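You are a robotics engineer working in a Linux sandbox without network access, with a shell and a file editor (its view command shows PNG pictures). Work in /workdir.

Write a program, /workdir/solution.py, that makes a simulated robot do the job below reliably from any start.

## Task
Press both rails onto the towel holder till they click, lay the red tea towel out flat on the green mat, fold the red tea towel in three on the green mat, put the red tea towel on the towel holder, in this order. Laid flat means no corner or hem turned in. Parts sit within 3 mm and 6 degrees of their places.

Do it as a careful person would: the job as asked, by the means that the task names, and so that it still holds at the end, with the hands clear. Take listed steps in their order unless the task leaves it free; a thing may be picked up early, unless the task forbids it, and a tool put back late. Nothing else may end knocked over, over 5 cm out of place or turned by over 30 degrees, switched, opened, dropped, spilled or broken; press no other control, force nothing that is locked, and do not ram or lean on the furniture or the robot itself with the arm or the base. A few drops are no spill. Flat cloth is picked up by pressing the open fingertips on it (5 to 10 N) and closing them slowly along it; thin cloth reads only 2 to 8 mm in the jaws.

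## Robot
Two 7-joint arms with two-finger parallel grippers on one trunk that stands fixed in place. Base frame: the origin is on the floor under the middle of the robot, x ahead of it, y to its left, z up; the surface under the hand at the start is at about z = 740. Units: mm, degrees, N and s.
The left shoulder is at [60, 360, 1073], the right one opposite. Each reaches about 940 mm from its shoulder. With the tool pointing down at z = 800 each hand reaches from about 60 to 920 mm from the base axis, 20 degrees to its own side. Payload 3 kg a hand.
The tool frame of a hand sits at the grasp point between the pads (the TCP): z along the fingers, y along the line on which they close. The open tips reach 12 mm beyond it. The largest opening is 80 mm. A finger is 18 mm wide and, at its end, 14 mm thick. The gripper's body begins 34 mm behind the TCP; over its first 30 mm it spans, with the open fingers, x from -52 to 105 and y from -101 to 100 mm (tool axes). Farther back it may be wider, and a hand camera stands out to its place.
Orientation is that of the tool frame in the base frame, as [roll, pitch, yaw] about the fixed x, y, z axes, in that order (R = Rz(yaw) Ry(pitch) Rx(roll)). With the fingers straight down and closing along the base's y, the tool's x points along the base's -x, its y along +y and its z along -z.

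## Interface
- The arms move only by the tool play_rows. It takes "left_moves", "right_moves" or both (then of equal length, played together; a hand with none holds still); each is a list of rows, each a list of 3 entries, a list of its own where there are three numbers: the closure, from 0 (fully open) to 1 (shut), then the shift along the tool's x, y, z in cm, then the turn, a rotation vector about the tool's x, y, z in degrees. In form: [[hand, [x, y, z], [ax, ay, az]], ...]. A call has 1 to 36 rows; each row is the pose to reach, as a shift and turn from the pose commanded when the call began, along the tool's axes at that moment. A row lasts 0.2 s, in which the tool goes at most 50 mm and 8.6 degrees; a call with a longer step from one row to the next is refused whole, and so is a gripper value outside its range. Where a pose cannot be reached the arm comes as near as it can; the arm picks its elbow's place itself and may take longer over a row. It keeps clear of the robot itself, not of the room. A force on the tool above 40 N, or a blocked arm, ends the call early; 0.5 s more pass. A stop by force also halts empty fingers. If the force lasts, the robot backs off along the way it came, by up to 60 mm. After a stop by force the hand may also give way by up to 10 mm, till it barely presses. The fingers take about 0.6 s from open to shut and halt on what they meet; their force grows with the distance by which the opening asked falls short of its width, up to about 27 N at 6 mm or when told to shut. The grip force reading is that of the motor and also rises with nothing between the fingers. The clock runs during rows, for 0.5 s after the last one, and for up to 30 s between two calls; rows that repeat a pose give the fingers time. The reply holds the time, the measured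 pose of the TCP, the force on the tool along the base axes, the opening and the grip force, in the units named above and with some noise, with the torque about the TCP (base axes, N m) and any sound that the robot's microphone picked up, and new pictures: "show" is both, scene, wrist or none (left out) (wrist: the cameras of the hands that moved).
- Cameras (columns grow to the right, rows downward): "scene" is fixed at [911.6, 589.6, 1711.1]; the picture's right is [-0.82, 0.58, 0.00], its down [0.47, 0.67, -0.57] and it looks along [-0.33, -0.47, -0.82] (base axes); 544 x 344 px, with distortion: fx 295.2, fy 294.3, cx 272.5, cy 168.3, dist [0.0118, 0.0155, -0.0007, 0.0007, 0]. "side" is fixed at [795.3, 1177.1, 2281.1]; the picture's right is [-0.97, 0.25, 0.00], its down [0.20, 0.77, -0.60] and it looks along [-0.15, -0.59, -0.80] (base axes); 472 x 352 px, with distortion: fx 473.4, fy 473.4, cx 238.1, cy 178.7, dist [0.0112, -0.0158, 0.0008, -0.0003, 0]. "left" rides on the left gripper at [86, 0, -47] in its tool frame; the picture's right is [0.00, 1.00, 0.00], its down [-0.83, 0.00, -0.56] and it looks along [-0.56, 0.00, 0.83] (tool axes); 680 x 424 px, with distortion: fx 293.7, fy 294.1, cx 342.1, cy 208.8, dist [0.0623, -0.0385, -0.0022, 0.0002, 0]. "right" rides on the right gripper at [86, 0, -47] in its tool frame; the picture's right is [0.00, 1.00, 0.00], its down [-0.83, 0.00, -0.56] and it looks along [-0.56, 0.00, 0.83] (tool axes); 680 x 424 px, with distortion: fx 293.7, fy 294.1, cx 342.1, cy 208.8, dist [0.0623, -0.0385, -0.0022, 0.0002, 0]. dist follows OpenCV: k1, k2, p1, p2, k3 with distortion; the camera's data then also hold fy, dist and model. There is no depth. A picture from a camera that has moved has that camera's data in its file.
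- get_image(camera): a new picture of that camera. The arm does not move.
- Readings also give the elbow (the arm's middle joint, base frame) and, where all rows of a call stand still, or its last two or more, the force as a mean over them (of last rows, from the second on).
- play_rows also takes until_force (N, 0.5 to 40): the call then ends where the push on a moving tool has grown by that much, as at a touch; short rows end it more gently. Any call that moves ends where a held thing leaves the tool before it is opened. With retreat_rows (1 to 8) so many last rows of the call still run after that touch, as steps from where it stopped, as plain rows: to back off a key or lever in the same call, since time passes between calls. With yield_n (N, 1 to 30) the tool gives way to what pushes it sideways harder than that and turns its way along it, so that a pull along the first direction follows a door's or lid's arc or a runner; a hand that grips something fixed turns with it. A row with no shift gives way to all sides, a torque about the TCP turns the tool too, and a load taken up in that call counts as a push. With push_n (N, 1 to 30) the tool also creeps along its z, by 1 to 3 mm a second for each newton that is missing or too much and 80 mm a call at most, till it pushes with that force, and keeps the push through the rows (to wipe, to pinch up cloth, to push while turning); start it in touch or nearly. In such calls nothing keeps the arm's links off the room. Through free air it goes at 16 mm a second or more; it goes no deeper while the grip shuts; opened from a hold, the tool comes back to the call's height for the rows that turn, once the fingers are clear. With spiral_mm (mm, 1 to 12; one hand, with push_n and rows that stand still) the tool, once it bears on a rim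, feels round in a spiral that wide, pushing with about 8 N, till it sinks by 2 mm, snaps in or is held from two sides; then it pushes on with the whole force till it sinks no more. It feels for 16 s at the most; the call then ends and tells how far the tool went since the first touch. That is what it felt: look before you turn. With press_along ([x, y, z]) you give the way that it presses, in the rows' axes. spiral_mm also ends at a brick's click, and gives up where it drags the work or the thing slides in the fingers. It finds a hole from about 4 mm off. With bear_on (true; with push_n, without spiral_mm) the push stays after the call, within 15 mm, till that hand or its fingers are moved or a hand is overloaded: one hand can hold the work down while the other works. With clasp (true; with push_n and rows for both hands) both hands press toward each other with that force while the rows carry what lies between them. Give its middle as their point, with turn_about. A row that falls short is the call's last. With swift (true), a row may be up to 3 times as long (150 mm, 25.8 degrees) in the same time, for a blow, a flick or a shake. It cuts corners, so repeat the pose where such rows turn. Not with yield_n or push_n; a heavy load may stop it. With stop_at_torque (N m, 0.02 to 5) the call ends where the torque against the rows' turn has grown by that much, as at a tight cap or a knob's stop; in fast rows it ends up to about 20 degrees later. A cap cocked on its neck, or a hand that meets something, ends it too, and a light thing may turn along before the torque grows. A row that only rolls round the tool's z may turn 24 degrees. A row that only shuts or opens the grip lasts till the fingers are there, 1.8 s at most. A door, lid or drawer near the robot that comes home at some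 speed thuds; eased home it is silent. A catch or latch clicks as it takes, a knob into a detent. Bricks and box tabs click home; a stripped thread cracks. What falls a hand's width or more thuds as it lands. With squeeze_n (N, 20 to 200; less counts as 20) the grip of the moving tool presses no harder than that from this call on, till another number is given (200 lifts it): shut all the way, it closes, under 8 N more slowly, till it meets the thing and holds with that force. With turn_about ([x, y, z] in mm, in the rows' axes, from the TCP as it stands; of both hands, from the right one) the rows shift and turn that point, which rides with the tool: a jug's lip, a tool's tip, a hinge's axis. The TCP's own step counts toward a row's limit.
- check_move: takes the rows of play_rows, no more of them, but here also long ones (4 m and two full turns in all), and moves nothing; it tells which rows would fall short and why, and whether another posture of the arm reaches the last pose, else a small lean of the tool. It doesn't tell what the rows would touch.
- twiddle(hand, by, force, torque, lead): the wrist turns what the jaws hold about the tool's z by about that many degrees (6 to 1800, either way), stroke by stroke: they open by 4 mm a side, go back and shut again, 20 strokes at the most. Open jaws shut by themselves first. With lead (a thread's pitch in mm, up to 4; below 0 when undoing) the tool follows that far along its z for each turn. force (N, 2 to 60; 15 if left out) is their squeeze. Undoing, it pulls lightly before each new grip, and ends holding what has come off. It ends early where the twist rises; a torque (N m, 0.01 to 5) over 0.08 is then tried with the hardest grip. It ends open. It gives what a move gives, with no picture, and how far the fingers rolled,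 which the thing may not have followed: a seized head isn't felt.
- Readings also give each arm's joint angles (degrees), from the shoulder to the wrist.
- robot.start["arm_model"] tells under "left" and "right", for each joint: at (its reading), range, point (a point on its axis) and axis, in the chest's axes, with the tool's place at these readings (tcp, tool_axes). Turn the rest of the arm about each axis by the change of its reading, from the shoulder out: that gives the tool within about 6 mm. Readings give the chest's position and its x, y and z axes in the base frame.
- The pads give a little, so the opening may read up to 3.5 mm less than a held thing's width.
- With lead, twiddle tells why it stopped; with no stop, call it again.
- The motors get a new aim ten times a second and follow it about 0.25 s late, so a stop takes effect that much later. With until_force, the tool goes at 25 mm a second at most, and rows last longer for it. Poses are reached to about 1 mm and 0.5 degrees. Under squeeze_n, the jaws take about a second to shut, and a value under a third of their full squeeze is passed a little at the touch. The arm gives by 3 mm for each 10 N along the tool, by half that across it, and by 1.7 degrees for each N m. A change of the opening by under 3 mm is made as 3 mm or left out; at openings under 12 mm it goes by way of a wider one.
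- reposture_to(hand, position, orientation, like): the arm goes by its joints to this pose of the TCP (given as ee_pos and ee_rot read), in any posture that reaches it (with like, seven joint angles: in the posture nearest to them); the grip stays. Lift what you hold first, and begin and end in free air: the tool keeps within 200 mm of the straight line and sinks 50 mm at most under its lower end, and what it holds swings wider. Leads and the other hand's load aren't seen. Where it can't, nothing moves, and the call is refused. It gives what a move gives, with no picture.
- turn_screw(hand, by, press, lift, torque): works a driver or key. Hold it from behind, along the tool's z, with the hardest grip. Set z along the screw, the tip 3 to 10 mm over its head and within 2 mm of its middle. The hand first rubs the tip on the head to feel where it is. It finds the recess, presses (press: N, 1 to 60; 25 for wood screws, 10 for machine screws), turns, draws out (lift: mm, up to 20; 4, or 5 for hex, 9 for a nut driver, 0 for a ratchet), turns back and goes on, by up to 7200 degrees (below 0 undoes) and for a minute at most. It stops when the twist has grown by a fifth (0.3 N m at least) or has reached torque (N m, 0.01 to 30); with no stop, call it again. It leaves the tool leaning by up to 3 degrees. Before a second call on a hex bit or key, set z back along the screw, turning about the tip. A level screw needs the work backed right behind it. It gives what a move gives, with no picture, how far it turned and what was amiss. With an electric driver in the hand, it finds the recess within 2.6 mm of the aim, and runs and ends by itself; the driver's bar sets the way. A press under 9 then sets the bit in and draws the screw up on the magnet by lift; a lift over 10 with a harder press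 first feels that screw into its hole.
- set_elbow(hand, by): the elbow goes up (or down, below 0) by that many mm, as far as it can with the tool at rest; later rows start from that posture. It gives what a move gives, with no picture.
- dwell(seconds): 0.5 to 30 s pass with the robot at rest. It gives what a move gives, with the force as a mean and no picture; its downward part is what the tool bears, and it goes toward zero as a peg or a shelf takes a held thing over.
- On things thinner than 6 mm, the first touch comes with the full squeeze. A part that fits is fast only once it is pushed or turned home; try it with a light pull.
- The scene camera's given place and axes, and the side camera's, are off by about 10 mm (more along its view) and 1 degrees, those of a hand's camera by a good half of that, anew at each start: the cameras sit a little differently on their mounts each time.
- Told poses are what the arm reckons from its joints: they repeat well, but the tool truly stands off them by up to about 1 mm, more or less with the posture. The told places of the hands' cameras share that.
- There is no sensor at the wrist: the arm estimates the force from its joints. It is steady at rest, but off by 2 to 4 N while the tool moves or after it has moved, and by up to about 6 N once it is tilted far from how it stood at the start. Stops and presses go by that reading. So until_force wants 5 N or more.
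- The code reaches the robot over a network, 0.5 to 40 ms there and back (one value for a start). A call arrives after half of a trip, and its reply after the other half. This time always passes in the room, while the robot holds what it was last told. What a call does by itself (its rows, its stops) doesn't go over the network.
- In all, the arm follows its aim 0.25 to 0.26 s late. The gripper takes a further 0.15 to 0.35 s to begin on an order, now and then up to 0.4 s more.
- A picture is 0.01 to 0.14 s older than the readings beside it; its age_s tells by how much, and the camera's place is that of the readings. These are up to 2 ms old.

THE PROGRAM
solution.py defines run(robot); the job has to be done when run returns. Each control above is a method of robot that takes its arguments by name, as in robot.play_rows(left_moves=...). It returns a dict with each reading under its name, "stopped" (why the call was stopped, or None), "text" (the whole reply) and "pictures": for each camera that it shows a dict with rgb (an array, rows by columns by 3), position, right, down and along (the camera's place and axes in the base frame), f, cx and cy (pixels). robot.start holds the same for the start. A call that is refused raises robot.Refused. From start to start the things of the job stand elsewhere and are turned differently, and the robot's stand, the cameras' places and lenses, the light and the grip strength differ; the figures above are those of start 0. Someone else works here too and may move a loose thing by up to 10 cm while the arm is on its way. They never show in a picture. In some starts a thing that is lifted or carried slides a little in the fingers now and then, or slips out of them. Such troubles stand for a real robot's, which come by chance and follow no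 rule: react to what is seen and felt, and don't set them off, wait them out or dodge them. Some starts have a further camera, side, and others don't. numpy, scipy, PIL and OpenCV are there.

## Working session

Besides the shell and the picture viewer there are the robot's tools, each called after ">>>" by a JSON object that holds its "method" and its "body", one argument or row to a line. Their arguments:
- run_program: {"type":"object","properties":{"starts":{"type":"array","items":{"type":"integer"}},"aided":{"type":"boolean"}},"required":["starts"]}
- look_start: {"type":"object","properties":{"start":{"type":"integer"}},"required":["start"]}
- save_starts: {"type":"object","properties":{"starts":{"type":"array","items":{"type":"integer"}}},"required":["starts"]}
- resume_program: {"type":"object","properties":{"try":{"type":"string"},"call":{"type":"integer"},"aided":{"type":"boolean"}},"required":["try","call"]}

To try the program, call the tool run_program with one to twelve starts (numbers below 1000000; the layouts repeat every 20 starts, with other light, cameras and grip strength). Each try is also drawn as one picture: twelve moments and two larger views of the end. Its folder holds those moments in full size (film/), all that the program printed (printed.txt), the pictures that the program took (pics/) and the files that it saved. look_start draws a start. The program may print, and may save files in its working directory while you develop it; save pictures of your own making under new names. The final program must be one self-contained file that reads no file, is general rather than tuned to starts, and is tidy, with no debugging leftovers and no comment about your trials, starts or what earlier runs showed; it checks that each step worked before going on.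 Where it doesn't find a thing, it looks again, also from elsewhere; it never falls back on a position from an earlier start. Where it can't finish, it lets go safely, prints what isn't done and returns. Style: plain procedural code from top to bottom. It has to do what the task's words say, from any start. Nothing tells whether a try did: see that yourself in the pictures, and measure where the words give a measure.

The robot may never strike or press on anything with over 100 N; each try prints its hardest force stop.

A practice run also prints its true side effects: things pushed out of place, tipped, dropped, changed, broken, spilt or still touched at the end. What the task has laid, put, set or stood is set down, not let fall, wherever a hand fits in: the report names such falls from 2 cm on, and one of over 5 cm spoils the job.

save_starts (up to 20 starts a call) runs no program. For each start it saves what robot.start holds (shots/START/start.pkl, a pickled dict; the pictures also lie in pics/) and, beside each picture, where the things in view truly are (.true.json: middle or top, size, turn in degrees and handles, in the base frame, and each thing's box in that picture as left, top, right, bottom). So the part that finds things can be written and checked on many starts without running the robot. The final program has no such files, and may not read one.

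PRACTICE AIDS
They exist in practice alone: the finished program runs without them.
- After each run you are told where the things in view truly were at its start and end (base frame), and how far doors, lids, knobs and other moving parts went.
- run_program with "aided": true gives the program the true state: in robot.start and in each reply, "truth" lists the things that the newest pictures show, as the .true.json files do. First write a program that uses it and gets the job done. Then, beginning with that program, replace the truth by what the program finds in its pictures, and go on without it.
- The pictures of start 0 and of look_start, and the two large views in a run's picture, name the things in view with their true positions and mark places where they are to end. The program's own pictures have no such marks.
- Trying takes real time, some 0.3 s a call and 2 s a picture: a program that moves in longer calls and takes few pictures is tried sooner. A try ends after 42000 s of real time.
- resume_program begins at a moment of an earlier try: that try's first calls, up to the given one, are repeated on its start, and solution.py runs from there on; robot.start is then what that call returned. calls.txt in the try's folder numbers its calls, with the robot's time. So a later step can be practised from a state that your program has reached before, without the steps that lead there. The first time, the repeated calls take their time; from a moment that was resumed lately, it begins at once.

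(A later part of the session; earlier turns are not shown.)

```bash
cd /workdir; cat src/60_cloth.py
```

```text
# ---------------------------------------------------------------- handling the towel

def touch_down(robot, poses, opening):
    """Brings the open fingertips down to these poses on the cloth."""
    farthest = max(touch[0] for touch, _ in poses.values())
    above = {hand: (touch + [0, 0, 45 if touch[0] < farthest - 100 else 95], axes, opening)
             for hand, (touch, axes) in poses.items()}
    if not (go(robot, **above) if len(above) == 2 else go_alone(robot, *next(iter(above.items())))):
        return False
    if not travel(robot, **{hand: [(touch + [0, 0, rise], axes) for rise in (28, 14, 5, 0)]
                            for hand, (touch, axes) in poses.items()}):
        return False
    for hand, (touch, axes) in poses.items():
        if np.linalg.norm(touch[:2] - SHOULDER[hand][:2]) < STIFF:
            travel(robot, step=0.8, until_force=5, **{hand: [(touch - [0, 0, 4], axes)]})
    return True


def pinch(robot, spots, opening=60):
    """Presses the open fingertips on the cloth and shuts them along it."""
    if not touch_down(robot, pinch_poses(spots)[0], opening):
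        return False
    for shares in ((1, 1, 1, 1, 0.8, 0.6, 0.4, 0.2, 0, 0), (0, 0, 0)):
        if play(robot, {hand: [pose(hand) + (opening * share,) for share in shares] for hand in spots}, push_n=8):
            break
    travel(robot, rest=1, **{hand: [(pose(hand)[0] + [0, 0, 12], pose(hand)[1])] for hand in spots})
    return holds(*spots)


def draw_hem(robot, spots, shifts):
    """Presses the open fingertips on a hem and slides it over the mat, which pulls the ridges out of the towel.

    A tilted hand reads more force than there is, so it is asked for more.
    """
    lasts, _ = pinch_poses({hand: (xy + shifts[hand], yaw) for hand, (xy, yaw) in spots.items()})
    if touch_down(robot, {hand: (last - at(shifts[hand], 0), axes) for hand, (last, axes) in lasts.items()}, 60):
        longest = max(np.linalg.norm(shift) for shift in shifts.values())
        pace = 14 if all(may_press(hand, last[:2]) for hand, (last, _) in lasts.items()) else 7
        steps = np.r_[0, 0, 0, np.linspace(0, 1, min(6 + int(longest / pace), 33))]
        tilt = max(np.linalg.norm(axes[:2, 2]) for _, axes in lasts.values())
        play(robot, {hand: [(pose(hand)[0] + s * at(shift, 0), pose(hand)[1], 60) for s in steps]
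                     for hand, shift in shifts.items()}, push_n=float(7 + 14 * tilt))
    lift_off(robot, HANDS)


def put_down(robot):
    """Lowers whatever cloth is still held to the table, away from its edge and from the holder, and opens both hands."""
    high = [hand for hand in HANDS if holds(hand) and pose(hand)[0][2] > surface(pose(hand)[0][:2]) + 45]
    if high:
        middle = state['mat']['xy']
        places = np.array([pose(hand)[0] for hand in high])
        shift = np.array([np.clip(middle[0] + 20, 500, 640) - places[:, 0].mean(), max(middle[1] - 150 - places[:, 1].min(), 0), 0])
        for hand in HANDS:
            if hand not in high and not holds(hand):
                go(robot, **{hand: parked(hand)})
        for step in (40, 20):
            routes = {hand: [leaning(hand, place + shift, yaw_of(pose(hand)[1])),
                             pitched(hand, at(place + shift, TABLE + 28), yaw_of(pose(hand)[1]))]
                      for hand, place in zip(high, places)}
            if max(pose(hand)[0][2] for hand in high) > TABLE + 45:
                travel(robot, step=step, **routes)
                places = np.array([pose(hand)[0] for hand in high])
                shift = np.array([40, 0, 0])
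    shut = [hand for hand in HANDS if state['opening'][hand] == 0]
    if shut:
        let_go(robot, shut, 60)


def grip_tip(robot, hand, towel, tip):
    """Pinches the towel as near to a point of its rim as both fingertips fit, and farther in if that fails."""
    for attempt in range(3):
        spot = towel and tip_spot(towel, hand, tip, 5 + 25 * attempt)
        if not spot:
            break
        if pinch(robot, {hand: spot}, opening=56 + 6 * attempt):
            return True
        let_go(robot, [hand], 60)
        towel = spot_towel(look(robot, hand, spot[0], 0, 400))
    return False


def hang_and_trail(robot, hand):
    """Lets the towel hang from one hand, then lays it in a band toward that hand's side; returns where the band begins."""
    middle = state['mat']['xy']
    if hand == 'left':
        yaw, first, last = -70, middle[1] / 2 - 60, middle[1] / 2 + 450
    else:
        yaw, first, last = 70, min(middle[1] + 280, 215), max(middle[1] - 230, state['board']['xy'][1] + holder_reach()[0] + 105)
    begin = np.array([np.clip(middle[0] - 20, 470, 570), first])
    position, axes = pose(hand)
    lifted = at(position, 1050) + 0.3 * at(begin - position[:2], 0)
    route = [(position + [0, 0, 60], axes), leaning(hand, lifted, easy_yaw(hand, lifted)), leaning(hand, at(begin, 1275), yaw)]
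    if travel(robot, rest=3, **{hand: route}) and holds(hand):
        if travel(robot, **{hand: [pitched(hand, at((begin[0], last), 775), yaw)]}) and holds(hand):
            return begin
    return None


def carry_both(robot, turns, places, **options):
    """Takes both hands through (middle, z, half their distance, yaw), each turned by its own angle from that yaw."""
    route = []
    for middle, z, half, yaw in places:
        tilted = pitchings if z < 800 else leanings
        route.append(easiest({hand: tilted(hand, at(middle + side * half * way(yaw + 90), z), yaw + turns[hand])
                              for hand, side in zip(HANDS, (1, -1))})[0])
    if not travel(robot, **options, **{hand: [poses[hand] for poses in route] for hand in HANDS}):
        return False
    return holds(*HANDS) and all(np.linalg.norm(pose(hand)[0] - route[-1][hand][0]) < 25 for hand in HANDS)


def between_hands():
    """The middle between the hands, half their distance, and the way they face."""
    left, right = pose('left')[0][:2], pose('right')[0][:2]
    return (left + right) / 2, np.linalg.norm(left - right) / 2, nearest_turn(heading(left - right) - 90, 0, 360)


def hang(robot, turns, place, top, widest):
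    """Lifts what both hands hold till it hangs free over a place and draws it taut; half its width, or None if it slipped."""
    middle, half, yaw = between_hands()
    half = min(half, widest - 15)
    if not carry_both(robot, turns, [(middle + s * (place - middle), z, half, yaw * turned) for s, z, turned in
                                     ((0.1, 830, 0.8), (0.45, (top + 860) / 2, 0.4), (0.85, top + 15, 0), (1, top, 0))],
                      step=40, rest=1):
        return None
    slack = carry_both(robot, turns, [(place, top, widest, 0)], step=5, until_force=5)
    return between_hands()[1] - (0 if slack else 3) if holds(*HANDS) else None


def hang_and_lay(robot, turns, widest, end, onward, path):
    """Lets the towel hang from both hands where a path begins and lays it down along x or against it, up to `end`."""
    half = hang(robot, turns, end + [onward * path[0][0], 0], TABLE + path[0][1], widest)
    places = [(end + [onward * along, 0], TABLE + up, half, 0) for along, up in path[1:]]
    return bool(half) and carry_both(robot, turns, places[:1], step=35) and carry_both(robot, turns, places[1:], step=12)


def lay_flat(robot, length, onward, y):
    """Lays the towel across the work place, at that y, from the hem of that length whose corners the hands hold.

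    The hands come down backward, which makes the flap beyond their pinches fall outward, and then draw the slack out.
    """
    end = np.array([work_place()[0] + onward * SHORT / 2, y])
    hang_and_lay(robot, CAMERAS_OUT, length / 2 - 8, end, onward, [HANGING[length]] + LANDING)


def take_first_tip(robot, towel, spurned):
    """Pinches a tip of the towel and returns the hand, or None; a tip that wouldn't be gripped joins the spurned ones."""
    hand, tip = first_tip(towel, spurned) or (None, None)
    if hand and not grip_tip(robot, hand, towel, tip):
        spurned.append(tip)
        return None
    spurned.clear()
    state['cramped'] = CRAMPED if hand else state['cramped'] - 25
    return hand


def open_out(robot, hand):
    """Works the towel that one hand holds toward a lie in which a hem shows.

    Hung by any part and trailed, the towel ends in a corner. Held there too, it hangs folded on the line between
    the hands, and laid down like that it shows other corners with their hems. If it is too short for both hands,
    it is first hung by that corner.
    """
    other, side = ('right', 1) if hand == 'left' else ('left', -1)
    for last_try in (False, True):
        begin = hang_and_trail(robot, hand)
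        towel = begin is not None and holder_aside() and spot_towel(look(robot, other, begin + [0, side * 110], 0, 400))
        if not towel:
            return
        corner = towel['rim'][np.argmin(side * towel['rim'][:, 1])]
        if grip_tip(robot, other, towel, corner):
            break
        put_down(robot)
        if last_try or not grip_tip(robot, hand, towel, corner):
            return
    turns = {hand: nearest_turn(yaw_of(pose(hand)[1]) - between_hands()[2], CAMERAS_OUT[hand], 360) for hand in HANDS}
    hang_and_lay(robot, turns, 240, np.array([work_place()[0] + 90, 50]), 1, DIAGONAL_LAY)


def spread_towel(robot, xy):
    """Works the towel till it lies flat on the mat; returns how it lies then, or None."""
    last_way, lays, open_lays, draws, spurned = 0, 0, 0, 0, []
    while state['readings']['time_s'] < PATIENCE and state['cramped'] > CRAMPED - 110:
        towel = look_at_towel(robot, xy)
        flat = towel and lies_flat(towel, open_lays // 6)
        if not towel or flat and off_mat(towel) < 2:
            return towel
        if not holder_aside() and np.linalg.norm(towel['xy'] - state['board']['xy']) > 200:
            if not move_holder(robot, clear_place()):
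                break
            continue
        may_draw = holder_aside() and draws < 2 + 2 * flat
        may_lay = holder_aside() and lays < (8 if towel['opened'] > OPEN else 3)
        drawing = may_draw and hem_to_draw(towel, state['mat']['xy'] if flat else work_place(), last_way)
        hem = may_lay and not drawing and choose_hem(towel, last_way)
        xy = towel['xy']
        if drawing:
            draw_hem(robot, *drawing)
            draws += 1
        elif hem:
            spots, length, onward = hem
            lays, open_lays, draws = lays + 1, open_lays + (towel['opened'] > OPEN), 0
            if pinch(robot, spots, 56):
                y = work_place()[1] if length == LONG and towel['opened'] > OPEN else max(work_place()[1], 0)
                lay_flat(robot, length, onward, y)
                last_way, xy = onward * (length == LONG), np.array([work_place()[0] + 20, y + 20])
        else:
            last_way, lays, draws = 0, 0, 0
            hand = take_first_tip(robot, towel, spurned)
            if hand:
                open_out(robot, hand)
                xy = np.array([work_place()[0] + 20, 50])
        put_down(robot)
    return None


def fold_towel(robot, towel, failures):
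    """Lifts the towel at a third of its length, lays its long end on the mat and the two other thirds back over that."""
    choices = fold_pinches(towel)
    if not choices or not pinch(robot, choices[failures % len(choices)]):
        return False
    held, _, facing = between_hands()
    onward = -np.sign((towel['xy'] - held) @ way(facing)) * way(0)
    middle = state['mat']['xy']
    hem = middle + [np.clip(520 - middle[0], -70, 50), 80] - LONG / 6 * onward
    half = hang(robot, CAMERAS_OUT, hem - 28 * onward, TABLE + 320, SHORT / 2)
    if not half or not carry_both(robot, CAMERAS_OUT, [(hem + along * onward, TABLE + height, half, 0)
                                                       for along, height in FOLDING], step=20):
        return False
    here = {hand: pose(hand) for hand in HANDS}
    play(robot, {hand: [(position + at(-onward * shift, rise), axes, 30) for shift, rise in
                        ((0, 0), (9, 1), (18, 2), (27, 3), (34, 20), (34, 60))]
                 for hand, (position, axes) in here.items()})
    return True


def carry_plan(towel):
    """Which end of the folded towel to take and at which yaw, and the way and yaw for laying it on the holder."""
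    middle, _, _, angle = outline_box(towel)
    strip = towel['points'][np.abs((towel['points'] - middle) @ way(angle + 90)) < 15] - middle
    board, plans = state['board'], []
    for lead, onward, flip in itertools.product((angle, angle + 180), (board['yaw'], board['yaw'] + 180), (-90, 90)):
        grip = middle + ((strip @ way(lead)).max() - 31) * way(lead)
        begin, end = (board['xy'] + s * way(onward) for s in (-200, 145))
        yaws = [nearest_turn(course + flip, easy_yaw('right', xy), 360) for course, xy in ((lead, grip), (onward, end))]
        strain = max(abs(yaw - easy_yaw('right', xy)) for yaw, xy in zip(yaws, (grip, end)))
        spare = min(spare_reach('right', at(xy, z), down(0)) for xy, z in
                    ((grip, TABLE + 20), (begin, BOARD_TOP + 265), (end, BOARD_TOP + 20)))
        blocked = over_rails(grip + 15 * way(lead), yaws[0])[0] or not clear_of_holder(grip + 25 * way(lead), yaws[0])[0]
        room = min(room_at_wall(xy, yaws[1]) for xy in (begin, end)) - 10
        plans.append((min(spare, 10) + 3 * min(room, 0) - 600 * blocked - max(strain, 90) - 0.05 * abs(yaws[1] - yaws[0]),
                      (grip, way(lead), yaws[0], way(onward), yaws[1])))
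    return max(plans, key=lambda item: item[0])[1]


def scoop(robot, grip, outward, yaw):
    """Pinches the folded towel with one fingertip on the mat just past its end, which turns all layers up between the pads."""
    axes = max((down(yaw, pitch, -2.5 * np.sign(outward @ way(yaw + 90))) for pitch in (0, -6, 6, -12, 12)),
               key=lambda tilted: min(spare_reach('right', at(grip, TABLE + 17), tilted), 0))
    if not go_alone(robot, 'right', (at(grip, TABLE + 70), axes, 80)):
        return False
    travel(robot, right=[(at(grip, TABLE + z), axes) for z in (45, 33, 24, 17)])
    play(robot, {'right': [pose('right') + (width,) for width in (80, 80, 80, 70, 60, 50, 40, 30, 20, 10, 0, 0)]}, push_n=10)
    travel(robot, step=25, rest=1, right=[(at(grip, TABLE + 30), axes), (at(grip - 25 * outward, TABLE + 100), axes)])
    return holds('right')


def lay_end(robot, xy, onward, yaw):
    """Draws the held end of the folded towel down to a place, and lets the part between the pads fall onward."""
    z, axes = surface(xy) + 19, down(yaw, 8)
    route = [(at(xy - back * onward, z + rise), down(yaw, pitch)) for back, rise, pitch in ((45, 40, 0), (12, 14, 5), (0, 0, 8))]
    if not travel(robot, step=25, rest=1, right=route) or not holds('right'):
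        return False
    play(robot, {'right': [(at(xy + on * onward, z + rise), axes, width) for on, rise, width in
                           ((0, 0, 70), (4, 1, 70), (12, 2, 70), (20, 3, 70), (20, 3, 70), (26, 18, 70), (42, 28, 70), (50, 70, 70))]})
    return True


def carry_stack(robot, towel):
    """Lifts the folded towel by one end and draws it onto the holder between the rails; False if it slipped.

    The lower end brushes over the board's edge on its way in, so that its corners don't turn under.
    """
    grip, outward, yaw, onward, last_yaw = carry_plan(towel)
    if not scoop(robot, grip, outward, yaw):
        return False
    if gap('right') < ONE_LAYER:
        lay_end(robot, grip + 5 * outward, outward, yaw)
        return False
    middle, end = towel['xy'], state['board']['xy'] + 96 * onward
    top, begin = BAR_HEIGHT + 275, end - 292 * onward
    route = [(at(middle, top - 70), yaw)]
    route += [(at(middle + s * (begin - middle), top), yaw + s * (last_yaw - yaw)) for s in np.sin(np.linspace(0, np.pi / 2, 21)) ** 2]
    route += [(at(begin, BOARD_TOP + 265), last_yaw)]
    if not travel(robot, step=35, rest=5, right=[leaning('right', place, turn) for place, turn in route]) or not holds('right'):
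        return False
    travel(robot, step=25, right=[(at(begin + 76 * onward, BOARD_TOP + 226), down(last_yaw))])
    return lay_end(robot, end, onward, last_yaw)
```

```bash
cd /workdir; cat src/50_cloth_vision.py
```

```text
# ---------------------------------------------------------------- seeing the towel

def spot_towel(view, z=TABLE + 2):
    """The towel from above: its patch, its rim and the run of its stripes."""
    middle = state['mat']['xy']
    grid = plan_grid(middle + [3 - FRONT, -660], middle + [480, 640], 1.5)
    level = levels(view, grid, z)
    red = cv2.morphologyEx((level < RED).astype(np.uint8), cv2.MORPH_OPEN, disc(3))
    patches = blobs(cv2.morphologyEx(red, cv2.MORPH_CLOSE, disc(13)), 2500)
    if not patches:
        return None
    mask = patches[0]
    blue = np.nan_to_num(plan(view, 'logs', grid, z)[..., 2])
    core = cv2.erode(red, disc(5)).astype(np.float32)
    red_blue = cv2.blur(blue * core, (31, 31)) / np.maximum(cv2.blur(core, (31, 31)), 1e-3)
    white = (blue > red_blue + 1.0) & (level < 0.25)
    mask = mask | (white & (cv2.dilate(mask.astype(np.uint8), disc(11)) > 0))
    mask = cv2.morphologyEx(mask.astype(np.uint8), cv2.MORPH_CLOSE, disc(5))
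    contour = max(cv2.findContours(mask, cv2.RETR_EXTERNAL, cv2.CHAIN_APPROX_NONE)[0], key=len)
    mask = cv2.fillPoly(np.zeros_like(mask), [contour], 1)
    rim = grid[contour[:, 0, 1], contour[:, 0, 0]]
    run = np.r_[0, np.cumsum(np.linalg.norm(np.diff(rim, axis=0), axis=1))]
    rim = np.stack([np.interp(np.arange(0, run[-1], 2.0), run, rim[:, k]) for k in (0, 1)], 1)
    slope = np.gradient(smooth(np.nan_to_num(level)))
    points = grid[mask > 0]
    return {'grid': grid, 'mask': mask, 'rim': rim, 'points': points, 'xy': points.mean(0),
            'opened': len(points) * 1.5 ** 2 / (LONG * SHORT), 'level': level, 'paleness': blue - red_blue,
            'stripes': -(slope[0] + 1j * slope[1]) ** 2 * cv2.erode(mask, disc(7)),
            'cut_off': np.isnan(level[cv2.dilate(mask, disc(7)) > 0]).sum() > 20}


def cells_of(towel, points):
    cells = np.rint((points - towel['grid'][0, 0]) / 1.5).astype(int)
    return (np.clip(cells[..., 0], 0, towel['mask'].shape[0] - 1), np.clip(cells[..., 1], 0, towel['mask'].shape[1] - 1))


def stripe_run(towel, xy, radius):
    """Heading of the stripes round a place, and how well they agree on it (0 to 1)."""
    near = towel['points'][np.linalg.norm(towel['points'] - xy, axis=1) < radius]
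    votes = towel['stripes'][cells_of(towel, near)]
    return np.degrees(np.angle(votes.sum())) / 2, abs(votes.sum()) / (np.abs(votes).sum() + 1e-9)


def true_corners(towel):
    """Corners of the rim where one hem runs with the stripes and the other across them, the squarest first.

    `along` leads along the long hem and `inward` along the short one.
    """
    rim = towel['rim']
    back, ahead = np.roll(rim, 18, 0) - rim, np.roll(rim, -18, 0) - rim
    sharpness = np.sum(back * ahead, 1) / (np.linalg.norm(back, axis=1) * np.linalg.norm(ahead, axis=1) + 1e-9)
    corners = []
    for k in np.argsort(-sharpness):
        if sharpness[k] < -0.5:
            break
        around = np.roll(rim, 26 - k, 0)[:53]
        if sharpness[k] < np.roll(sharpness, 10 - k)[:21].max():
            continue
        middles = [around[:22].mean(0), around[31:].mean(0)]
        sides = [np.linalg.eigh(np.cov(part.T))[1][:, 1] for part in (around[:22], around[31:])]
        sides = [side * np.sign(side @ (middle - rim[k])) for side, middle in zip(sides, middles)]
        if abs(sides[0] @ sides[1]) > 0.5:
            continue
        xy = middles[0] + sides[0] * np.linalg.solve(np.c_[sides[0], -sides[1]], middles[1] - middles[0])[0]
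        inside = xy + 28 * (sides[0] + sides[1])
        if not towel['mask'][cells_of(towel, inside)] or np.linalg.norm(xy - rim[k]) > 9:
            continue
        beyond = xy + np.array([20 * sides[0] - 6 * sides[1], 20 * sides[1] - 6 * sides[0]])
        if np.isnan(towel['level'][cells_of(towel, beyond)]).any():
            continue
        stripes, agreement = stripe_run(towel, inside, 30)
        long, short = sorted(sides, key=lambda side: -abs(side @ way(stripes)))
        misfit = abs(nearest_turn(heading(long) - stripes, 0)) + abs(nearest_turn(heading(short) - stripes - 90, 0))
        if misfit < KINKED and agreement > 0.55:
            inward = way(heading(long) + 90) * np.sign(way(heading(long) + 90) @ short)
            corners.append({'xy': xy, 'along': long, 'inward': inward, 'misfit': misfit})
    return sorted(corners, key=lambda corner: corner['misfit'])


def is_whole(towel, end, distance=40):
    """Whether the long hem shows that far from this end; turned under, it leaves a stripe too near the rim."""
    edge = towel['rim'][np.argmin(np.linalg.norm(towel['rim'] - end['xy'] - distance * end['along'], axis=1))]
    band = edge + np.arange(9, 21)[:, None, None] * end['inward'] + np.arange(-9, 10, 3)[:, None] * end['along']
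    return end['misfit'] < MISSING and towel['paleness'][cells_of(towel, band)].mean(1).max() < 0.6


def outline_box(towel):
    """Middle, length, width and heading of the smallest rectangle round the towel."""
    middle, size, angle = cv2.minAreaRect(towel['rim'].astype(np.float32))
    return np.array(middle), max(size), min(size), angle + 90 * (size[1] > size[0])


def off_mat(towel):
    """By how much the towel stands out over the mat's edge."""
    mat = state['mat']
    local = (towel['rim'] - mat['xy']) @ np.array([way(mat['yaw']), way(mat['yaw'] + 90)]).T
    return (np.abs(local) - mat['size'][:2] / 2).max()


def hem_ends(towel, corners, side):
    """The left and right end of the near (-1) or far (1) long hem of a towel that lies about along y.

    An end is a true corner if one shows there, else the outermost point, described like one.
    """
    along = way(nearest_turn(stripe_run(towel, towel['xy'], LONG)[0], 90))
    outward = side * way(heading(along) - 90)
    ends = []
    for way_out in (along, -along):
        tip = towel['rim'][np.argmax(towel['rim'] @ (way_out + 1.5 * outward))]
        fitting = [corner for corner in corners if corner['along'] @ way_out < -0.85 and corner['inward'] @ outward < -0.85
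                   and np.linalg.norm(corner['xy'] - tip) < 110]
        near = towel['rim'][np.linalg.norm(towel['rim'] - tip, axis=1) < 55]
        squared = sum(axis * (near @ axis).max() for axis in (way_out, outward))
        lacking = np.linalg.norm(near - squared, axis=1).min()
        xy, misfit = (squared, KINKED - 10 * (lacking < 9)) if lacking < 21 else (tip, MISSING)
        ends.append(fitting[0] if fitting else {'xy': xy, 'along': -way_out, 'inward': -outward, 'misfit': misfit})
    return ends


def hem_from(towel, corner, corners):
    """Both ends of the hem that leads along from a true corner into the rest of the towel."""
    offsets = towel['rim'] - corner['xy']
    tip = towel['rim'][np.argmax(offsets @ corner['along'] - 0.5 * np.abs(offsets @ corner['inward']))]
    back = unit(corner['xy'] - tip)
    fitting = [other for other in corners if np.linalg.norm(other['xy'] - tip) < 30 and other['along'] @ back > 0.8]
    inward = unit(corner['inward'] - (corner['inward'] @ back) * back)
    return [corner, fitting[0] if fitting else {'xy': tip, 'along': back, 'inward': inward, 'misfit': MISSING}]


def lies_on_top(towel, ends, angle):
    """Whether the stripes beside a hem keep their angle to it for most of its length, so that no other layer covers it."""
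    hem = ends[1]['xy'] - ends[0]['xy']
    runs = [stripe_run(towel, ends[0]['xy'] + s * hem + 26 * ends[0]['inward'], 22) for s in np.linspace(0.12, 0.88, 9)]
    return sum(agreement > 0.4 and abs(nearest_turn(run - heading(hem) - angle, 0)) < 25 for run, agreement in runs) > 6


def lies_flat(towel, kinks):
    """Whether all four corners show, that many at most with a kinked tip, and each hem is whole."""
    corners = true_corners(towel)
    ends = hem_ends(towel, corners, -1) + hem_ends(towel, corners, 1)
    spans = sorted(np.linalg.norm(a['xy'] - b['xy']) for a, b in itertools.combinations(ends, 2))
    return (all(is_whole(towel, end, distance) for end in ends for distance in (40, 95, 150, 205))
            and sum(end['misfit'] == KINKED for end in ends) <= kinks
            and spans[0] > SHORT - 27 and spans[2] > LONG - 27 and towel['opened'] > 0.91)


def lies_folded(towel, give=0):
    """Whether the outline is that of a third of the towel, give or take that much more for an end that was held."""
    _, length, breadth, _ = outline_box(towel)
    return (SHORT - 22 - give < length < SHORT + 22 and LONG / 3 - 18 < breadth < LONG / 3 + 25
            and towel['opened'] * LONG * SHORT > 0.85 * (length - give) * breadth)


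def on_holder(towel):
    return np.all(np.abs(on_board(towel['rim'])).max(0) < [BOARD[0] / 2 + 25, SEAT])


def look_at_towel(robot, xy, hand='left', z=TABLE + 2):
    """The whole towel, seen from above its middle; it is sought all over the table if need be."""
    elsewhere = [state['mat']['xy'] + [0, y] for y in (0, 330, -330)]
    towel = None
    for _ in range(5):
        towel = spot_towel(look(robot, hand, xy, 0, 470), z)
        if towel and np.linalg.norm(towel['xy'] - xy) < (45 if towel['cut_off'] else 110):
            break
        if not towel and not elsewhere:
            break
        xy = towel['xy'] if towel else elsewhere.pop(0)
        hand = 'left' if xy[1] > -130 else 'right'
    return towel


def work_place():
    """Where the towel is spread: on the mat, or farther out if the hands would be cramped at its near hem."""
    return np.array([max(state['mat']['xy'][0], 575), state['mat']['xy'][1]])


def holder_aside():
    return state['board']['xy'][1] < clear_place()[1] + 35


def clear_of_holder(xy, yaw):
    """Whether a hand that pinches there keeps its fingers off the board and its body off the rails."""
    board = state['board']
    local = (np.reshape(xy, (-1, 2)) - board['xy']) @ np.array([way(board['yaw']), way(board['yaw'] + 90)]).T
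    clear = np.all(np.abs(local) < [105, 45], 1) | np.any(np.abs(local) > np.array(BOARD[:2]) / 2 + 48, 1)
    return clear & ~over_rails(xy, yaw, 62)


def pinch_poses(spots):
    """For each hand the pose with its fingertips on the cloth at (xy, yaw), and by how much reach and room fall short."""
    options = {hand: [pose(hand)] for hand in HANDS if holds(hand)}
    for hand, (xy, yaw) in spots.items():
        touch = at(xy, surface(xy) + 4)
        options[hand] = [(touch - 12 * axes[:, 2] + [0, 0, 9 * abs(axes[2, 0])], axes)
                         for _, axes in pitchings(hand, touch, yaw)]
    poses, miss = easiest(options)
    return {hand: poses[hand] for hand in spots}, miss


def pinch_spot(towel, hand, wanted, yaw, freedom=0):
    """The place and yaw nearest to the wanted ones at which both open fingertips land on cloth."""
    near = towel['points'][np.linalg.norm(towel['points'] - wanted, axis=1) < 130][::3]
    best = None
    for turn in np.arange(-freedom, freedom + 1, 15):
        tips = np.array([a * way(yaw + turn) + b * way(yaw + turn + 90) for a in (-7, 7) for b in (-37, -31, 0, 31, 37)])
        fits = towel['mask'][cells_of(towel, near[:, None] + tips)].all(1) & clear_of_holder(near, yaw + turn) & may_press(hand, near)
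        costs = np.where(fits, np.linalg.norm(near - wanted, axis=1) + 0.08 * abs(turn), np.inf)
        if fits.any() and (best is None or costs.min() < best[0]):
            spot = near[costs.argmin()], yaw + turn
            if within_turn(hand, *spot) and pinch_poses({hand: spot})[1] < 13:
                best = costs.min(), spot


def tip_spot(towel, hand, tip, depth):
    """Where one hand can pinch the towel at a point of its rim, or None."""
    tip = towel['rim'][np.argmin(np.linalg.norm(towel['rim'] - tip, axis=1))]
    inward = unit(towel['points'][np.linalg.norm(towel['points'] - tip, axis=1) < 60].mean(0) - tip)
    spot = pinch_spot(towel, hand, tip + depth * inward, easy_yaw(hand, tip), 75)
    return spot if spot and clear_of_other(hand, spot[0]) else None


def first_tip(towel, spurned):
    """A hand and the tip it can pinch that is likeliest a corner of one layer, or None.

    Shape and stripes decide, and tips on the left, away from the holder, are preferred.
    """
    rim = towel['rim']
    sharpness = np.linalg.norm(rim - (np.roll(rim, 22, 0) + np.roll(rim, -22, 0)) / 2, axis=1)
    tips = [(sharpness[k], rim[k]) for k in range(len(rim)) if sharpness[k] == np.roll(sharpness, 8 - k)[:17].max()]
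    tips += [(36 - corner['misfit'] / 2, corner['xy']) for corner in true_corners(towel)]
    tips.sort(key=lambda tip: -tip[0] - 60 * stripe_run(towel, tip[1], 130)[1] - 0.1 * np.linalg.norm(tip[1] - towel['xy'])
              - 0.12 * tip[1][1])
    for (_, tip), hand in itertools.product(tips, HANDS):
        spot = all(np.linalg.norm(tip - xy) > 70 for xy in spurned) and tip_spot(towel, hand, tip, 5)
        if spot and np.linalg.norm(spot[0] - tip) < 70:
            return hand, tip
    return None


def visible_hems(towel):
    """The two ends and the full length of each hem that shows; the short ones count only while much is still bunched."""
    corners = true_corners(towel)
    crosswise = [dict(corner, along=corner['inward'], inward=corner['along']) for corner in corners]
    hems = [(hem_from(towel, corner, corners), LONG) for corner in corners if corner['misfit'] < 18]
    hems += [(hem_from(towel, corner, crosswise), SHORT) for corner in crosswise if towel['opened'] < OPEN + 0.1]
    hems = [(ends, length) for ends, length in hems if towel['opened'] > BUNCHED and lies_on_top(towel, ends, 90 * (length == SHORT))]
    hems += [(hem_ends(towel, corners, side), LONG) for side in (-1, 1) if towel['opened'] > OPEN]
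    return [(ends, length) for ends, length in hems if 0.65 * length < np.linalg.norm(ends[0]['xy'] - ends[1]['xy']) < length + 15]


def choose_hem(towel, last_way):
    """Pinches at both ends of the hem that is fittest to lay the towel from, its length and the way along x, or None.

    The pinches gather the other hems, and the way keeps the same face up.
    """
    choices = []
    for (ends, length), order in itertools.product(visible_hems(towel), (1, -1)):
        ends = ends[::order]
        hem = ends[0]['xy'] - ends[1]['xy']
        facing = nearest_turn(heading(hem) - 90, 0, 360)
        onward = -np.sign(ends[0]['inward'] @ way(facing))
        if abs(facing) > 115 or length == SHORT and onward > 0:
            continue
        wanted = [end['xy'] + 10 * end['along'] + 41 * end['inward'] for end in ends]
        spots = {hand: pinch_spot(towel, hand, xy, heading(end['along'])) for hand, xy, end in zip(HANDS, wanted, ends)}
        if all(spots.values()) and pinch_poses(spots)[1] < 20:
            astray = max(np.linalg.norm(spot[0] - xy) for spot, xy in zip(spots.values(), wanted))
            merit = min(np.linalg.norm(hem), length - 30) - astray / 2 - sum(end['misfit'] for end in ends) - pinch_poses(spots)[1]
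            if length == LONG:
                merit -= 150 * (onward == last_way) + 10 * onward + 20 * sum(not is_whole(towel, end) for end in ends)
            if astray < 90:
                choices.append((merit + 100 * (length == SHORT), spots, length, onward))
    return max(choices, key=lambda choice: choice[0])[1:] if choices else None


def hem_to_draw(towel, middle, last_way):
    """Where to press on the long hem that lies farthest inside its place round a middle, and the shifts to take it there.

    Pressing would fix a hem that is turned under, so only a whole one counts.
    """
    yaw, corners, choices = state['mat']['yaw'], true_corners(towel), []
    for side in (-1, 1):
        ends = hem_ends(towel, corners, side)
        hem = ends[0]['xy'] - ends[1]['xy']
        if np.linalg.norm(hem) > LONG - 25 and abs(heading(hem) - 90) < 28 and all(is_whole(towel, end) for end in ends):
            place = middle + side * (SHORT / 2 + 4) * way(yaw)
            place[1] = np.clip(place[1], *np.mean([end['xy'][1] for end in ends]) + [-30, 30])
            shifts = {hand: place + out * np.linalg.norm(hem) / 2 * way(yaw + 90) - end['xy']
                      for hand, end, out in zip(HANDS, ends, (1, -1))}
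            spots = {hand: (end['xy'] + 62 * end['along'] + 12 * end['inward'], heading(hem) - 90) for hand, end in zip(HANDS, ends)}
            room = side * np.mean([shift[0] for shift in shifts.values()])
            if room > 8 and towel['opened'] > OPEN:
                choices.append((room + 60 * (side == -last_way), spots, shifts))
    return max(choices, key=lambda choice: choice[0])[1:] if choices else None


def fold_pinches(towel):
    """Pairs of pinches at both long hems, a third of the way along them, the easiest first."""
    middle, length, _, angle = outline_box(towel)
    across, choices = way(nearest_turn(angle + 90, 0)), []
    for third in (middle - length / 6 * way(angle), middle + length / 6 * way(angle)):
        strip = (towel['points'][np.abs((towel['points'] - third) @ way(angle)) < 5] - third) @ across
        near, far = third + strip.min() * across, third + strip.max() * across
        for order in (1, -1):
            spots = {hand: pinch_spot(towel, hand, xy + 10 * way_in, heading(way_in))
                     for hand, (xy, way_in) in zip(HANDS[::order], ((near, across), (far, -across)))}
            if all(spot and abs((spot[0] - third) @ way(angle)) < 8 for spot in spots.values()):
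                choices.append((pinch_poses(spots)[1] + order * (near[1] + far[1]) / 200, spots))
    return [spots for _, spots in sorted(choices, key=lambda choice: choice[0])]
```

>>> {"method": "run_program", "body": {
  "starts": [183,184,185,186,187,188,190,191,192,193,194,195],
  "aided": false
}}

```text
start 183: the program ran to its end; ended at 795 s after 336 calls; force stops 0; side effects: none; picture: runs/075_start183/film.png
truly, at the start (base frame, mm): towel holder middle [451.0, -245.0, 754.0], turned -96.0 degrees; side rail middle [448.0, -280.0, 778.0], turned -96.0 degrees; side rail middle [455.0, -209.0, 778.0], turned -96.0 degrees; red tea towel middle [369.0, 459.0, 761.0], its own corners [[396.0, 440.0, 741.0], [440.0, 370.0, 763.0], [303.0, 479.0, 786.0], [434.0, 582.0, 741.0]], 22% lying open; green mat top [470.0, 45.0, 740.0], turned -90.0 degrees; towel holder top [451.0, -245.0, 754.0], turned -96.0 degrees
truly, at the end (base frame, mm): towel holder middle [457.0, -235.0, 754.0], turned -101.0 degrees; side rail middle [438.0, -333.0, 778.0], turned -101.0 degrees; side rail middle [477.0, -137.0, 778.0], turned -101.0 degrees; red tea towel middle [468.0, -242.0, 760.0], its own corners [[597.0, -227.0, 755.0], [364.0, -159.0, 755.0], [334.0, -302.0, 776.0], [572.0, -323.0, 755.0]], 34% lying open; green mat top [470.0, 45.0, 740.0], turned -90.0 degrees; towel holder top [457.0, -235.0, 754.0], turned -101.0 degrees
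Done: both rails clicked on, the towel folded in three and on the holder.

start 184: the program ran to its end; ended at 1410 s after 553 calls; force stops 0; side effects: none; picture: runs/075_start184/film.png
truly, at the start (base frame, mm): towel holder middle [503.0, -437.0, 754.0], turned 73.0 degrees; side rail middle [514.0, -403.0, 778.0], turned 73.0 degrees; side rail middle [492.0, -471.0, 778.0], turned 73.0 degrees; red tea towel middle [451.0, 271.0, 762.0], its own corners [[490.0, 251.0, 741.0], [549.0, 195.0, 766.0], [346.0, 327.0, 741.0], [422.0, 402.0, 741.0]], 25% lying open; green mat top [470.0, -105.0, 740.0], turned -90.0 degrees; towel holder top [503.0, -437.0, 754.0], turned 73.0 degrees
truly, at the end (base frame, mm): towel holder middle [516.0, -426.0, 754.0], turned 63.0 degrees; side rail middle [562.0, -337.0, 778.0], turned 63.0 degrees; side rail middle [471.0, -515.0, 778.0], turned 63.0 degrees; red tea towel middle [509.0, -415.0, 761.0], its own corners [[442.0, -310.0, 755.0], [661.0, -406.0, 755.0], [589.0, -532.0, 764.0], [362.0, -426.0, 764.0]], 32% lying open; green mat top [470.0, -105.0, 740.0], turned -90.0 degrees; towel holder top [516.0, -426.0, 754.0], turned 63.0 degrees
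Done: both rails clicked on, the towel folded in three and on the holder.

start 185: the program ran to its end; ended at 345 s after 142 calls; force stops 0; side effects: none; picture: runs/075_start185/film.png
truly, at the start (base frame, mm): towel holder middle [527.0, -388.0, 754.0], turned 176.0 degrees; side rail middle [491.0, -385.0, 778.0], turned 176.0 degrees; side rail middle [563.0, -391.0, 778.0], turned 176.0 degrees; red tea towel middle [495.0, 332.0, 767.0], its own corners [[516.0, 312.0, 741.0], [574.0, 243.0, 767.0], [432.0, 313.0, 743.0], [506.0, 478.0, 741.0]], 20% lying open; green mat top [520.0, -55.0, 740.0], turned -90.0 degrees; towel holder top [527.0, -388.0, 754.0], turned 176.0 degrees
truly, at the end (base frame, mm): towel holder middle [515.0, -390.0, 754.0], turned -179.0 degrees; side rail middle [415.0, -391.0, 778.0], turned -179.0 degrees; side rail middle [615.0, -388.0, 778.0], turned -179.0 degrees; red tea towel middle [511.0, -407.0, 760.0], its own corners [[581.0, -529.0, 755.0], [551.0, -257.0, 755.0], [445.0, -276.0, 771.0], [458.0, -543.0, 760.0]], 33% lying open; green mat top [520.0, -55.0, 740.0], turned -90.0 degrees; towel holder top [515.0, -390.0, 754.0], turned -179.0 degrees
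Done: both rails clicked on, the towel folded in three and on the holder.

start 186: the program ran to its end; ended at 353 s after 158 calls; force stops 0; side effects: none; picture: runs/075_start186/film.png
truly, at the start (base frame, mm): towel holder middle [619.0, -375.0, 754.0], turned 7.0 degrees; side rail middle [654.0, -371.0, 778.0], turned 7.0 degrees; side rail middle [583.0, -379.0, 778.0], turned 7.0 degrees; red tea towel middle [620.0, 274.0, 760.0], its own corners [[651.0, 249.0, 741.0], [679.0, 159.0, 764.0], [536.0, 316.0, 742.0], [695.0, 393.0, 741.0]], 23% lying open; green mat top [620.0, -105.0, 740.0], turned -90.0 degrees; towel holder top [619.0, -375.0, 754.0], turned 7.0 degrees
truly, at the end (base frame, mm): towel holder middle [621.0, -368.0, 754.0], turned 8.0 degrees; side rail middle [721.0, -354.0, 778.0], turned 8.0 degrees; side rail middle [522.0, -382.0, 778.0], turned 8.0 degrees; red tea towel middle [615.0, -364.0, 758.0], its own corners [[559.0, -505.0, 769.0], [538.0, -236.0, 757.0], [670.0, -228.0, 755.0], [690.0, -496.0, 755.0]], 33% lying open; green mat top [620.0, -105.0, 740.0], turned -90.0 degrees; towel holder top [621.0, -368.0, 754.0], turned 8.0 degrees
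Done: both rails clicked on, the towel folded in three and on the holder.

start 187: the program ran to its end; ended at 413 s after 187 calls; force stops 0; side effects: none; picture: runs/075_start187/film.png
truly, at the start (base frame, mm): towel holder middle [583.0, -304.0, 754.0], turned 60.0 degrees; side rail middle [601.0, -273.0, 778.0], turned 60.0 degrees; side rail middle [565.0, -335.0, 778.0], turned 60.0 degrees; red tea towel middle [558.0, 433.0, 764.0], its own corners [[584.0, 412.0, 741.0], [638.0, 341.0, 762.0], [479.0, 461.0, 772.0], [617.0, 555.0, 743.0]], 20% lying open; green mat top [570.0, 45.0, 740.0], turned -90.0 degrees; towel holder top [583.0, -304.0, 754.0], turned 60.0 degrees
truly, at the end (base frame, mm): towel holder middle [593.0, -304.0, 754.0], turned 53.0 degrees; side rail middle [653.0, -223.0, 778.0], turned 54.0 degrees; side rail middle [534.0, -384.0, 778.0], turned 53.0 degrees; red tea towel middle [599.0, -311.0, 760.0], its own corners [[506.0, -177.0, 755.0], [733.0, -331.0, 755.0], [679.0, -442.0, 755.0], [469.0, -291.0, 777.0]], 34% lying open; green mat top [570.0, 45.0, 740.0], turned -90.0 degrees; towel holder top [593.0, -304.0, 754.0], turned 53.0 degrees
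Done: both rails clicked on, the towel folded in three and on the holder.

start 188: the program ran to its end; ended at 364 s after 153 calls; force stops 0; side effects: none; picture: runs/075_start188/film.png
truly, at the start (base frame, mm): towel holder middle [601.0, -382.0, 754.0], turned 84.0 degrees; side rail middle [605.0, -346.0, 778.0], turned 84.0 degrees; side rail middle [598.0, -418.0, 778.0], turned 84.0 degrees; red tea towel middle [568.0, 256.0, 762.0], its own corners [[596.0, 232.0, 741.0], [625.0, 152.0, 771.0], [448.0, 333.0, 742.0], [634.0, 378.0, 747.0]], 24% lying open; green mat top [620.0, -105.0, 740.0], turned -90.0 degrees; towel holder top [601.0, -382.0, 754.0], turned 84.0 degrees
truly, at the end (base frame, mm): towel holder middle [606.0, -370.0, 754.0], turned 78.0 degrees; side rail middle [628.0, -272.0, 778.0], turned 78.0 degrees; side rail middle [585.0, -467.0, 778.0], turned 78.0 degrees; red tea towel middle [598.0, -374.0, 759.0], its own corners [[504.0, -278.0, 755.0], [756.0, -361.0, 755.0], [702.0, -458.0, 766.0], [454.0, -401.0, 759.0]], 34% lying open; green mat top [620.0, -105.0, 740.0], turned -90.0 degrees; towel holder top [606.0, -370.0, 754.0], turned 78.0 degrees
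Done: both rails clicked on, the towel folded in three and on the holder.

start 190: the program ran to its end; ended at 1268 s after 516 calls; force stops 0; side effects: none; picture: runs/075_start190/film.png
truly, at the start (base frame, mm): towel holder middle [537.0, -440.0, 754.0], turned -147.0 degrees; side rail middle [506.0, -460.0, 778.0], turned -147.0 degrees; side rail middle [567.0, -421.0, 778.0], turned -147.0 degrees; red tea towel middle [449.0, 265.0, 762.0], its own corners [[494.0, 265.0, 741.0], [554.0, 182.0, 776.0], [329.0, 277.0, 745.0], [466.0, 401.0, 757.0]], 24% lying open; green mat top [520.0, -55.0, 740.0], turned -90.0 degrees; towel holder top [537.0, -440.0, 754.0], turned -147.0 degrees
truly, at the end (base frame, mm): towel holder middle [541.0, -439.0, 754.0], turned -152.0 degrees; side rail middle [453.0, -485.0, 778.0], turned -152.0 degrees; side rail middle [630.0, -392.0, 778.0], turned -152.0 degrees; red tea towel middle [538.0, -452.0, 760.0], its own corners [[551.0, -310.0, 755.0], [631.0, -530.0, 755.0], [537.0, -593.0, 774.0], [432.0, -353.0, 769.0]], 33% lying open; green mat top [520.0, -55.0, 740.0], turned -90.0 degrees; towel holder top [541.0, -439.0, 754.0], turned -152.0 degrees
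Done: both rails clicked on, the towel folded in three and on the holder.

start 191: the program ran to its end; ended at 969 s after 398 calls; force stops 0; side effects: none; picture: runs/075_start191/film.png
truly, at the start (base frame, mm): towel holder middle [456.0, -450.0, 754.0], turned -21.0 degrees; side rail middle [490.0, -463.0, 778.0], turned -21.0 degrees; side rail middle [423.0, -436.0, 778.0], turned -21.0 degrees; red tea towel middle [384.0, 328.0, 763.0], its own corners [[424.0, 312.0, 741.0], [460.0, 227.0, 767.0], [327.0, 335.0, 741.0], [441.0, 447.0, 758.0]], 24% lying open; green mat top [470.0, -105.0, 740.0], turned -90.0 degrees; towel holder top [456.0, -450.0, 754.0], turned -21.0 degrees
truly, at the end (base frame, mm): towel holder middle [448.0, -449.0, 754.0], turned -16.0 degrees; side rail middle [544.0, -477.0, 778.0], turned -16.0 degrees; side rail middle [352.0, -421.0, 778.0], turned -16.0 degrees; red tea towel middle [429.0, -451.0, 760.0], its own corners [[394.0, -313.0, 791.0], [350.0, -567.0, 763.0], [481.0, -587.0, 755.0], [507.0, -321.0, 755.0]], 32% lying open; green mat top [470.0, -105.0, 740.0], turned -90.0 degrees; towel holder top [448.0, -449.0, 754.0], turned -16.0 degrees
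Done: both rails clicked on, the towel folded in three and on the holder.

start 192: the program ran to its end; ended at 447 s after 190 calls; force stops 0; side effects: none; picture: runs/075_start192/film.png
truly, at the start (base frame, mm): towel holder middle [562.0, -341.0, 754.0], turned 146.0 degrees; side rail middle [532.0, -321.0, 778.0], turned 146.0 degrees; side rail middle [592.0, -361.0, 778.0], turned 146.0 degrees; red tea towel middle [402.0, 374.0, 758.0], its own corners [[442.0, 362.0, 741.0], [509.0, 282.0, 762.0], [331.0, 378.0, 741.0], [458.0, 480.0, 750.0]], 26% lying open; green mat top [470.0, 45.0, 740.0], turned -90.0 degrees; towel holder top [562.0, -341.0, 754.0], turned 146.0 degrees
truly, at the end (base frame, mm): towel holder middle [563.0, -340.0, 754.0], turned 152.0 degrees; side rail middle [474.0, -294.0, 778.0], turned 152.0 degrees; side rail middle [651.0, -387.0, 778.0], turned 152.0 degrees; red tea towel middle [558.0, -342.0, 760.0], its own corners [[576.0, -197.0, 763.0], [453.0, -421.0, 769.0], [525.0, -459.0, 760.0], [655.0, -236.0, 760.0]], 35% lying open; green mat top [470.0, 45.0, 740.0], turned -90.0 degrees; towel holder top [563.0, -340.0, 754.0], turned 152.0 degrees
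Done: both rails clicked on, the towel folded in three and on the holder.

start 193: the program ran to its end; ended at 379 s after 166 calls; force stops 0; side effects: none; picture: runs/075_start193/film.png
truly, at the start (base frame, mm): towel holder middle [524.0, -316.0, 754.0], turned -15.0 degrees; side rail middle [559.0, -325.0, 778.0], turned -15.0 degrees; side rail middle [489.0, -307.0, 778.0], turned -15.0 degrees; red tea towel middle [456.0, 335.0, 761.0], its own corners [[495.0, 308.0, 742.0], [518.0, 218.0, 765.0], [355.0, 441.0, 742.0], [490.0, 457.0, 742.0]], 27% lying open; green mat top [520.0, -5.0, 740.0], turned -90.0 degrees; towel holder top [524.0, -316.0, 754.0], turned -15.0 degrees
truly, at the end (base frame, mm): towel holder middle [515.0, -317.0, 754.0], turned -10.0 degrees; side rail middle [613.0, -334.0, 778.0], turned -10.0 degrees; side rail middle [416.0, -299.0, 778.0], turned -10.0 degrees; red tea towel middle [516.0, -296.0, 759.0], its own corners [[423.0, -416.0, 764.0], [476.0, -156.0, 765.0], [590.0, -191.0, 755.0], [563.0, -436.0, 755.0]], 31% lying open; green mat top [520.0, -5.0, 740.0], turned -90.0 degrees; towel holder top [515.0, -317.0, 754.0], turned -10.0 degrees
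Done: both rails clicked on, the towel folded in three and on the holder.

start 194: the program ran to its end; ended at 355 s after 146 calls; force stops 0; side effects: none; picture: runs/075_start194/film.png
truly, at the start (base frame, mm): towel holder middle [693.0, -396.0, 754.0], turned -107.0 degrees; side rail middle [682.0, -431.0, 778.0], turned -107.0 degrees; side rail middle [703.0, -362.0, 778.0], turned -107.0 degrees; red tea towel middle [539.0, 270.0, 762.0], its own corners [[579.0, 259.0, 742.0], [608.0, 164.0, 769.0], [431.0, 311.0, 743.0], [599.0, 388.0, 751.0]], 24% lying open; green mat top [620.0, -105.0, 740.0], turned -90.0 degrees; towel holder top [693.0, -396.0, 754.0], turned -107.0 degrees
truly, at the end (base frame, mm): towel holder middle [695.0, -392.0, 754.0], turned -109.0 degrees; side rail middle [661.0, -486.0, 778.0], turned -110.0 degrees; side rail middle [728.0, -298.0, 778.0], turned -109.0 degrees; red tea towel middle [708.0, -391.0, 759.0], its own corners [[816.0, -497.0, 755.0], [564.0, -429.0, 756.0], [619.0, -268.0, 755.0], [857.0, -380.0, 755.0]], 35% lying open; green mat top [620.0, -105.0, 740.0], turned -90.0 degrees; towel holder top [695.0, -392.0, 754.0], turned -109.0 degrees
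Done: both rails clicked on, the towel folded in three and on the holder.

start 195: the program ran to its end; ended at 557 s after 240 calls; force stops 0; side effects: none; picture: runs/075_start195/film.png
truly, at the start (base frame, mm): towel holder middle [449.0, -415.0, 754.0], turned 86.0 degrees; side rail middle [452.0, -379.0, 778.0], turned 86.0 degrees; side rail middle [447.0, -451.0, 778.0], turned 86.0 degrees; red tea towel middle [384.0, 417.0, 760.0], its own corners [[423.0, 397.0, 741.0], [475.0, 323.0, 742.0], [290.0, 449.0, 741.0], [420.0, 535.0, 741.0]], 24% lying open; green mat top [470.0, -5.0, 740.0], turned -90.0 degrees; towel holder top [449.0, -415.0, 754.0], turned 86.0 degrees
truly, at the end (base frame, mm): towel holder middle [448.0, -409.0, 754.0], turned 81.0 degrees; side rail middle [463.0, -310.0, 778.0], turned 81.0 degrees; side rail middle [433.0, -508.0, 778.0], turned 81.0 degrees; red tea towel middle [465.0, -415.0, 762.0], its own corners [[587.0, -383.0, 755.0], [336.0, -342.0, 764.0], [324.0, -466.0, 764.0], [579.0, -490.0, 756.0]], 31% lying open; green mat top [470.0, -5.0, 740.0], turned -90.0 degrees; towel holder top [448.0, -409.0, 754.0], turned 81.0 degrees
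Done: both rails clicked on, the towel folded in three and on the holder.
```

```bash
cd /workdir; diff -r src dev/src_075 && echo same; cp solution.py /tmp/sol_075.py; cp solution.py dev/solution_075.py; python3 dev/fin.py 075:183 075:184 075:185 075:186 075:187 075:188 075:190 075:191 075:192 075:193 075:194 075:195; cp /tmp/a.png /tmp/fin075.png; cat dev/fl.py; cat /tmp/f.py
```

```text
same
exec(open('/workdir/dev/pics.py').read().split("if __name__")[0])
ims=[]
for run in sys.argv[1:]:
    fs,times=load(run); last=None
    for f in fs:
        if not f.endswith('left.json'): continue
        w=pic(f)
        if not(abs(nearest_turn(yaw_of(w['pose'][1]),0,360))<8 and w['call']>25 and w['position'][2]>1100): continue
        u=spot_towel(w)
        if last and u and last[1] and last[1]['opened']>0.88 and u['opened']<0.5 and lies_flat(last[1],4):
            v,t=last; cs=true_corners(t); ends=hem_ends(t,cs,-1)+hem_ends(t,cs,1)
            m=t['xy']; im=planrgb(v,m-[165,250],m+[165,250],1.0)[:328,:498].copy()
            ch=fold_pinches(t); b=outline_box(u)
            cv2.putText(im,'%s %d %.2f %s B%d'%(run,v['call'],t['opened'],[int(e['misfit']) for e in ends],b[2]),(3,14),0,.5,(0,0,0),2); ims.append(im)
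            print(run,v['call'],m.round().tolist(),[[(h[0],s[0].round().astype(int).tolist()) for h,s in c.items()] for c in ch],'->',b[0].round().tolist(),round(b[1]),round(b[2]),flush=True)
        last=(w,u)
grid_of(ims,4)
exec(open('/workdir/dev/pics.py').read().split("if __name__")[0])
ims=[]
for run in sys.argv[1:]:
    fs,times=load(run); last=None
    for f in fs:
        if not f.endswith('left.json'): continue
        w=pic(f)
        if not(abs(nearest_turn(yaw_of(w['pose'][1]),0,360))<8 and w['call']>25 and w['position'][2]>1100): continue
        u=spot_towel(w)
        if last and u and last['opened']>0.88 and u['opened']<0.42:
            m=state['mat']['xy']; c=m+[np.clip(520-m[0],-70,50),80]; hem=c[0]+75
            im=planrgb(w,c-[120,165],c+[140,165],0.9)[:286,:364].copy(); b=outline_box(u)
            for d,col in ((0,(255,0,0)),(150,(0,255,255))): y=int((c[0]+140-(hem-d))/0.9); cv2.line(im,(0,y),(25,y),col,2); cv2.line(im,(340,y),(364,y),col,2)
            cv2.putText(im,'%s %d B%d far%+d near%+d'%(run,w['call'],b[2],u['rim'][:,0].max()-hem,u['rim'][:,0].min()-hem),(3,14),0,.5,(0,0,0),2); ims.append(im)
        last=u
grid_of(ims,5)
```

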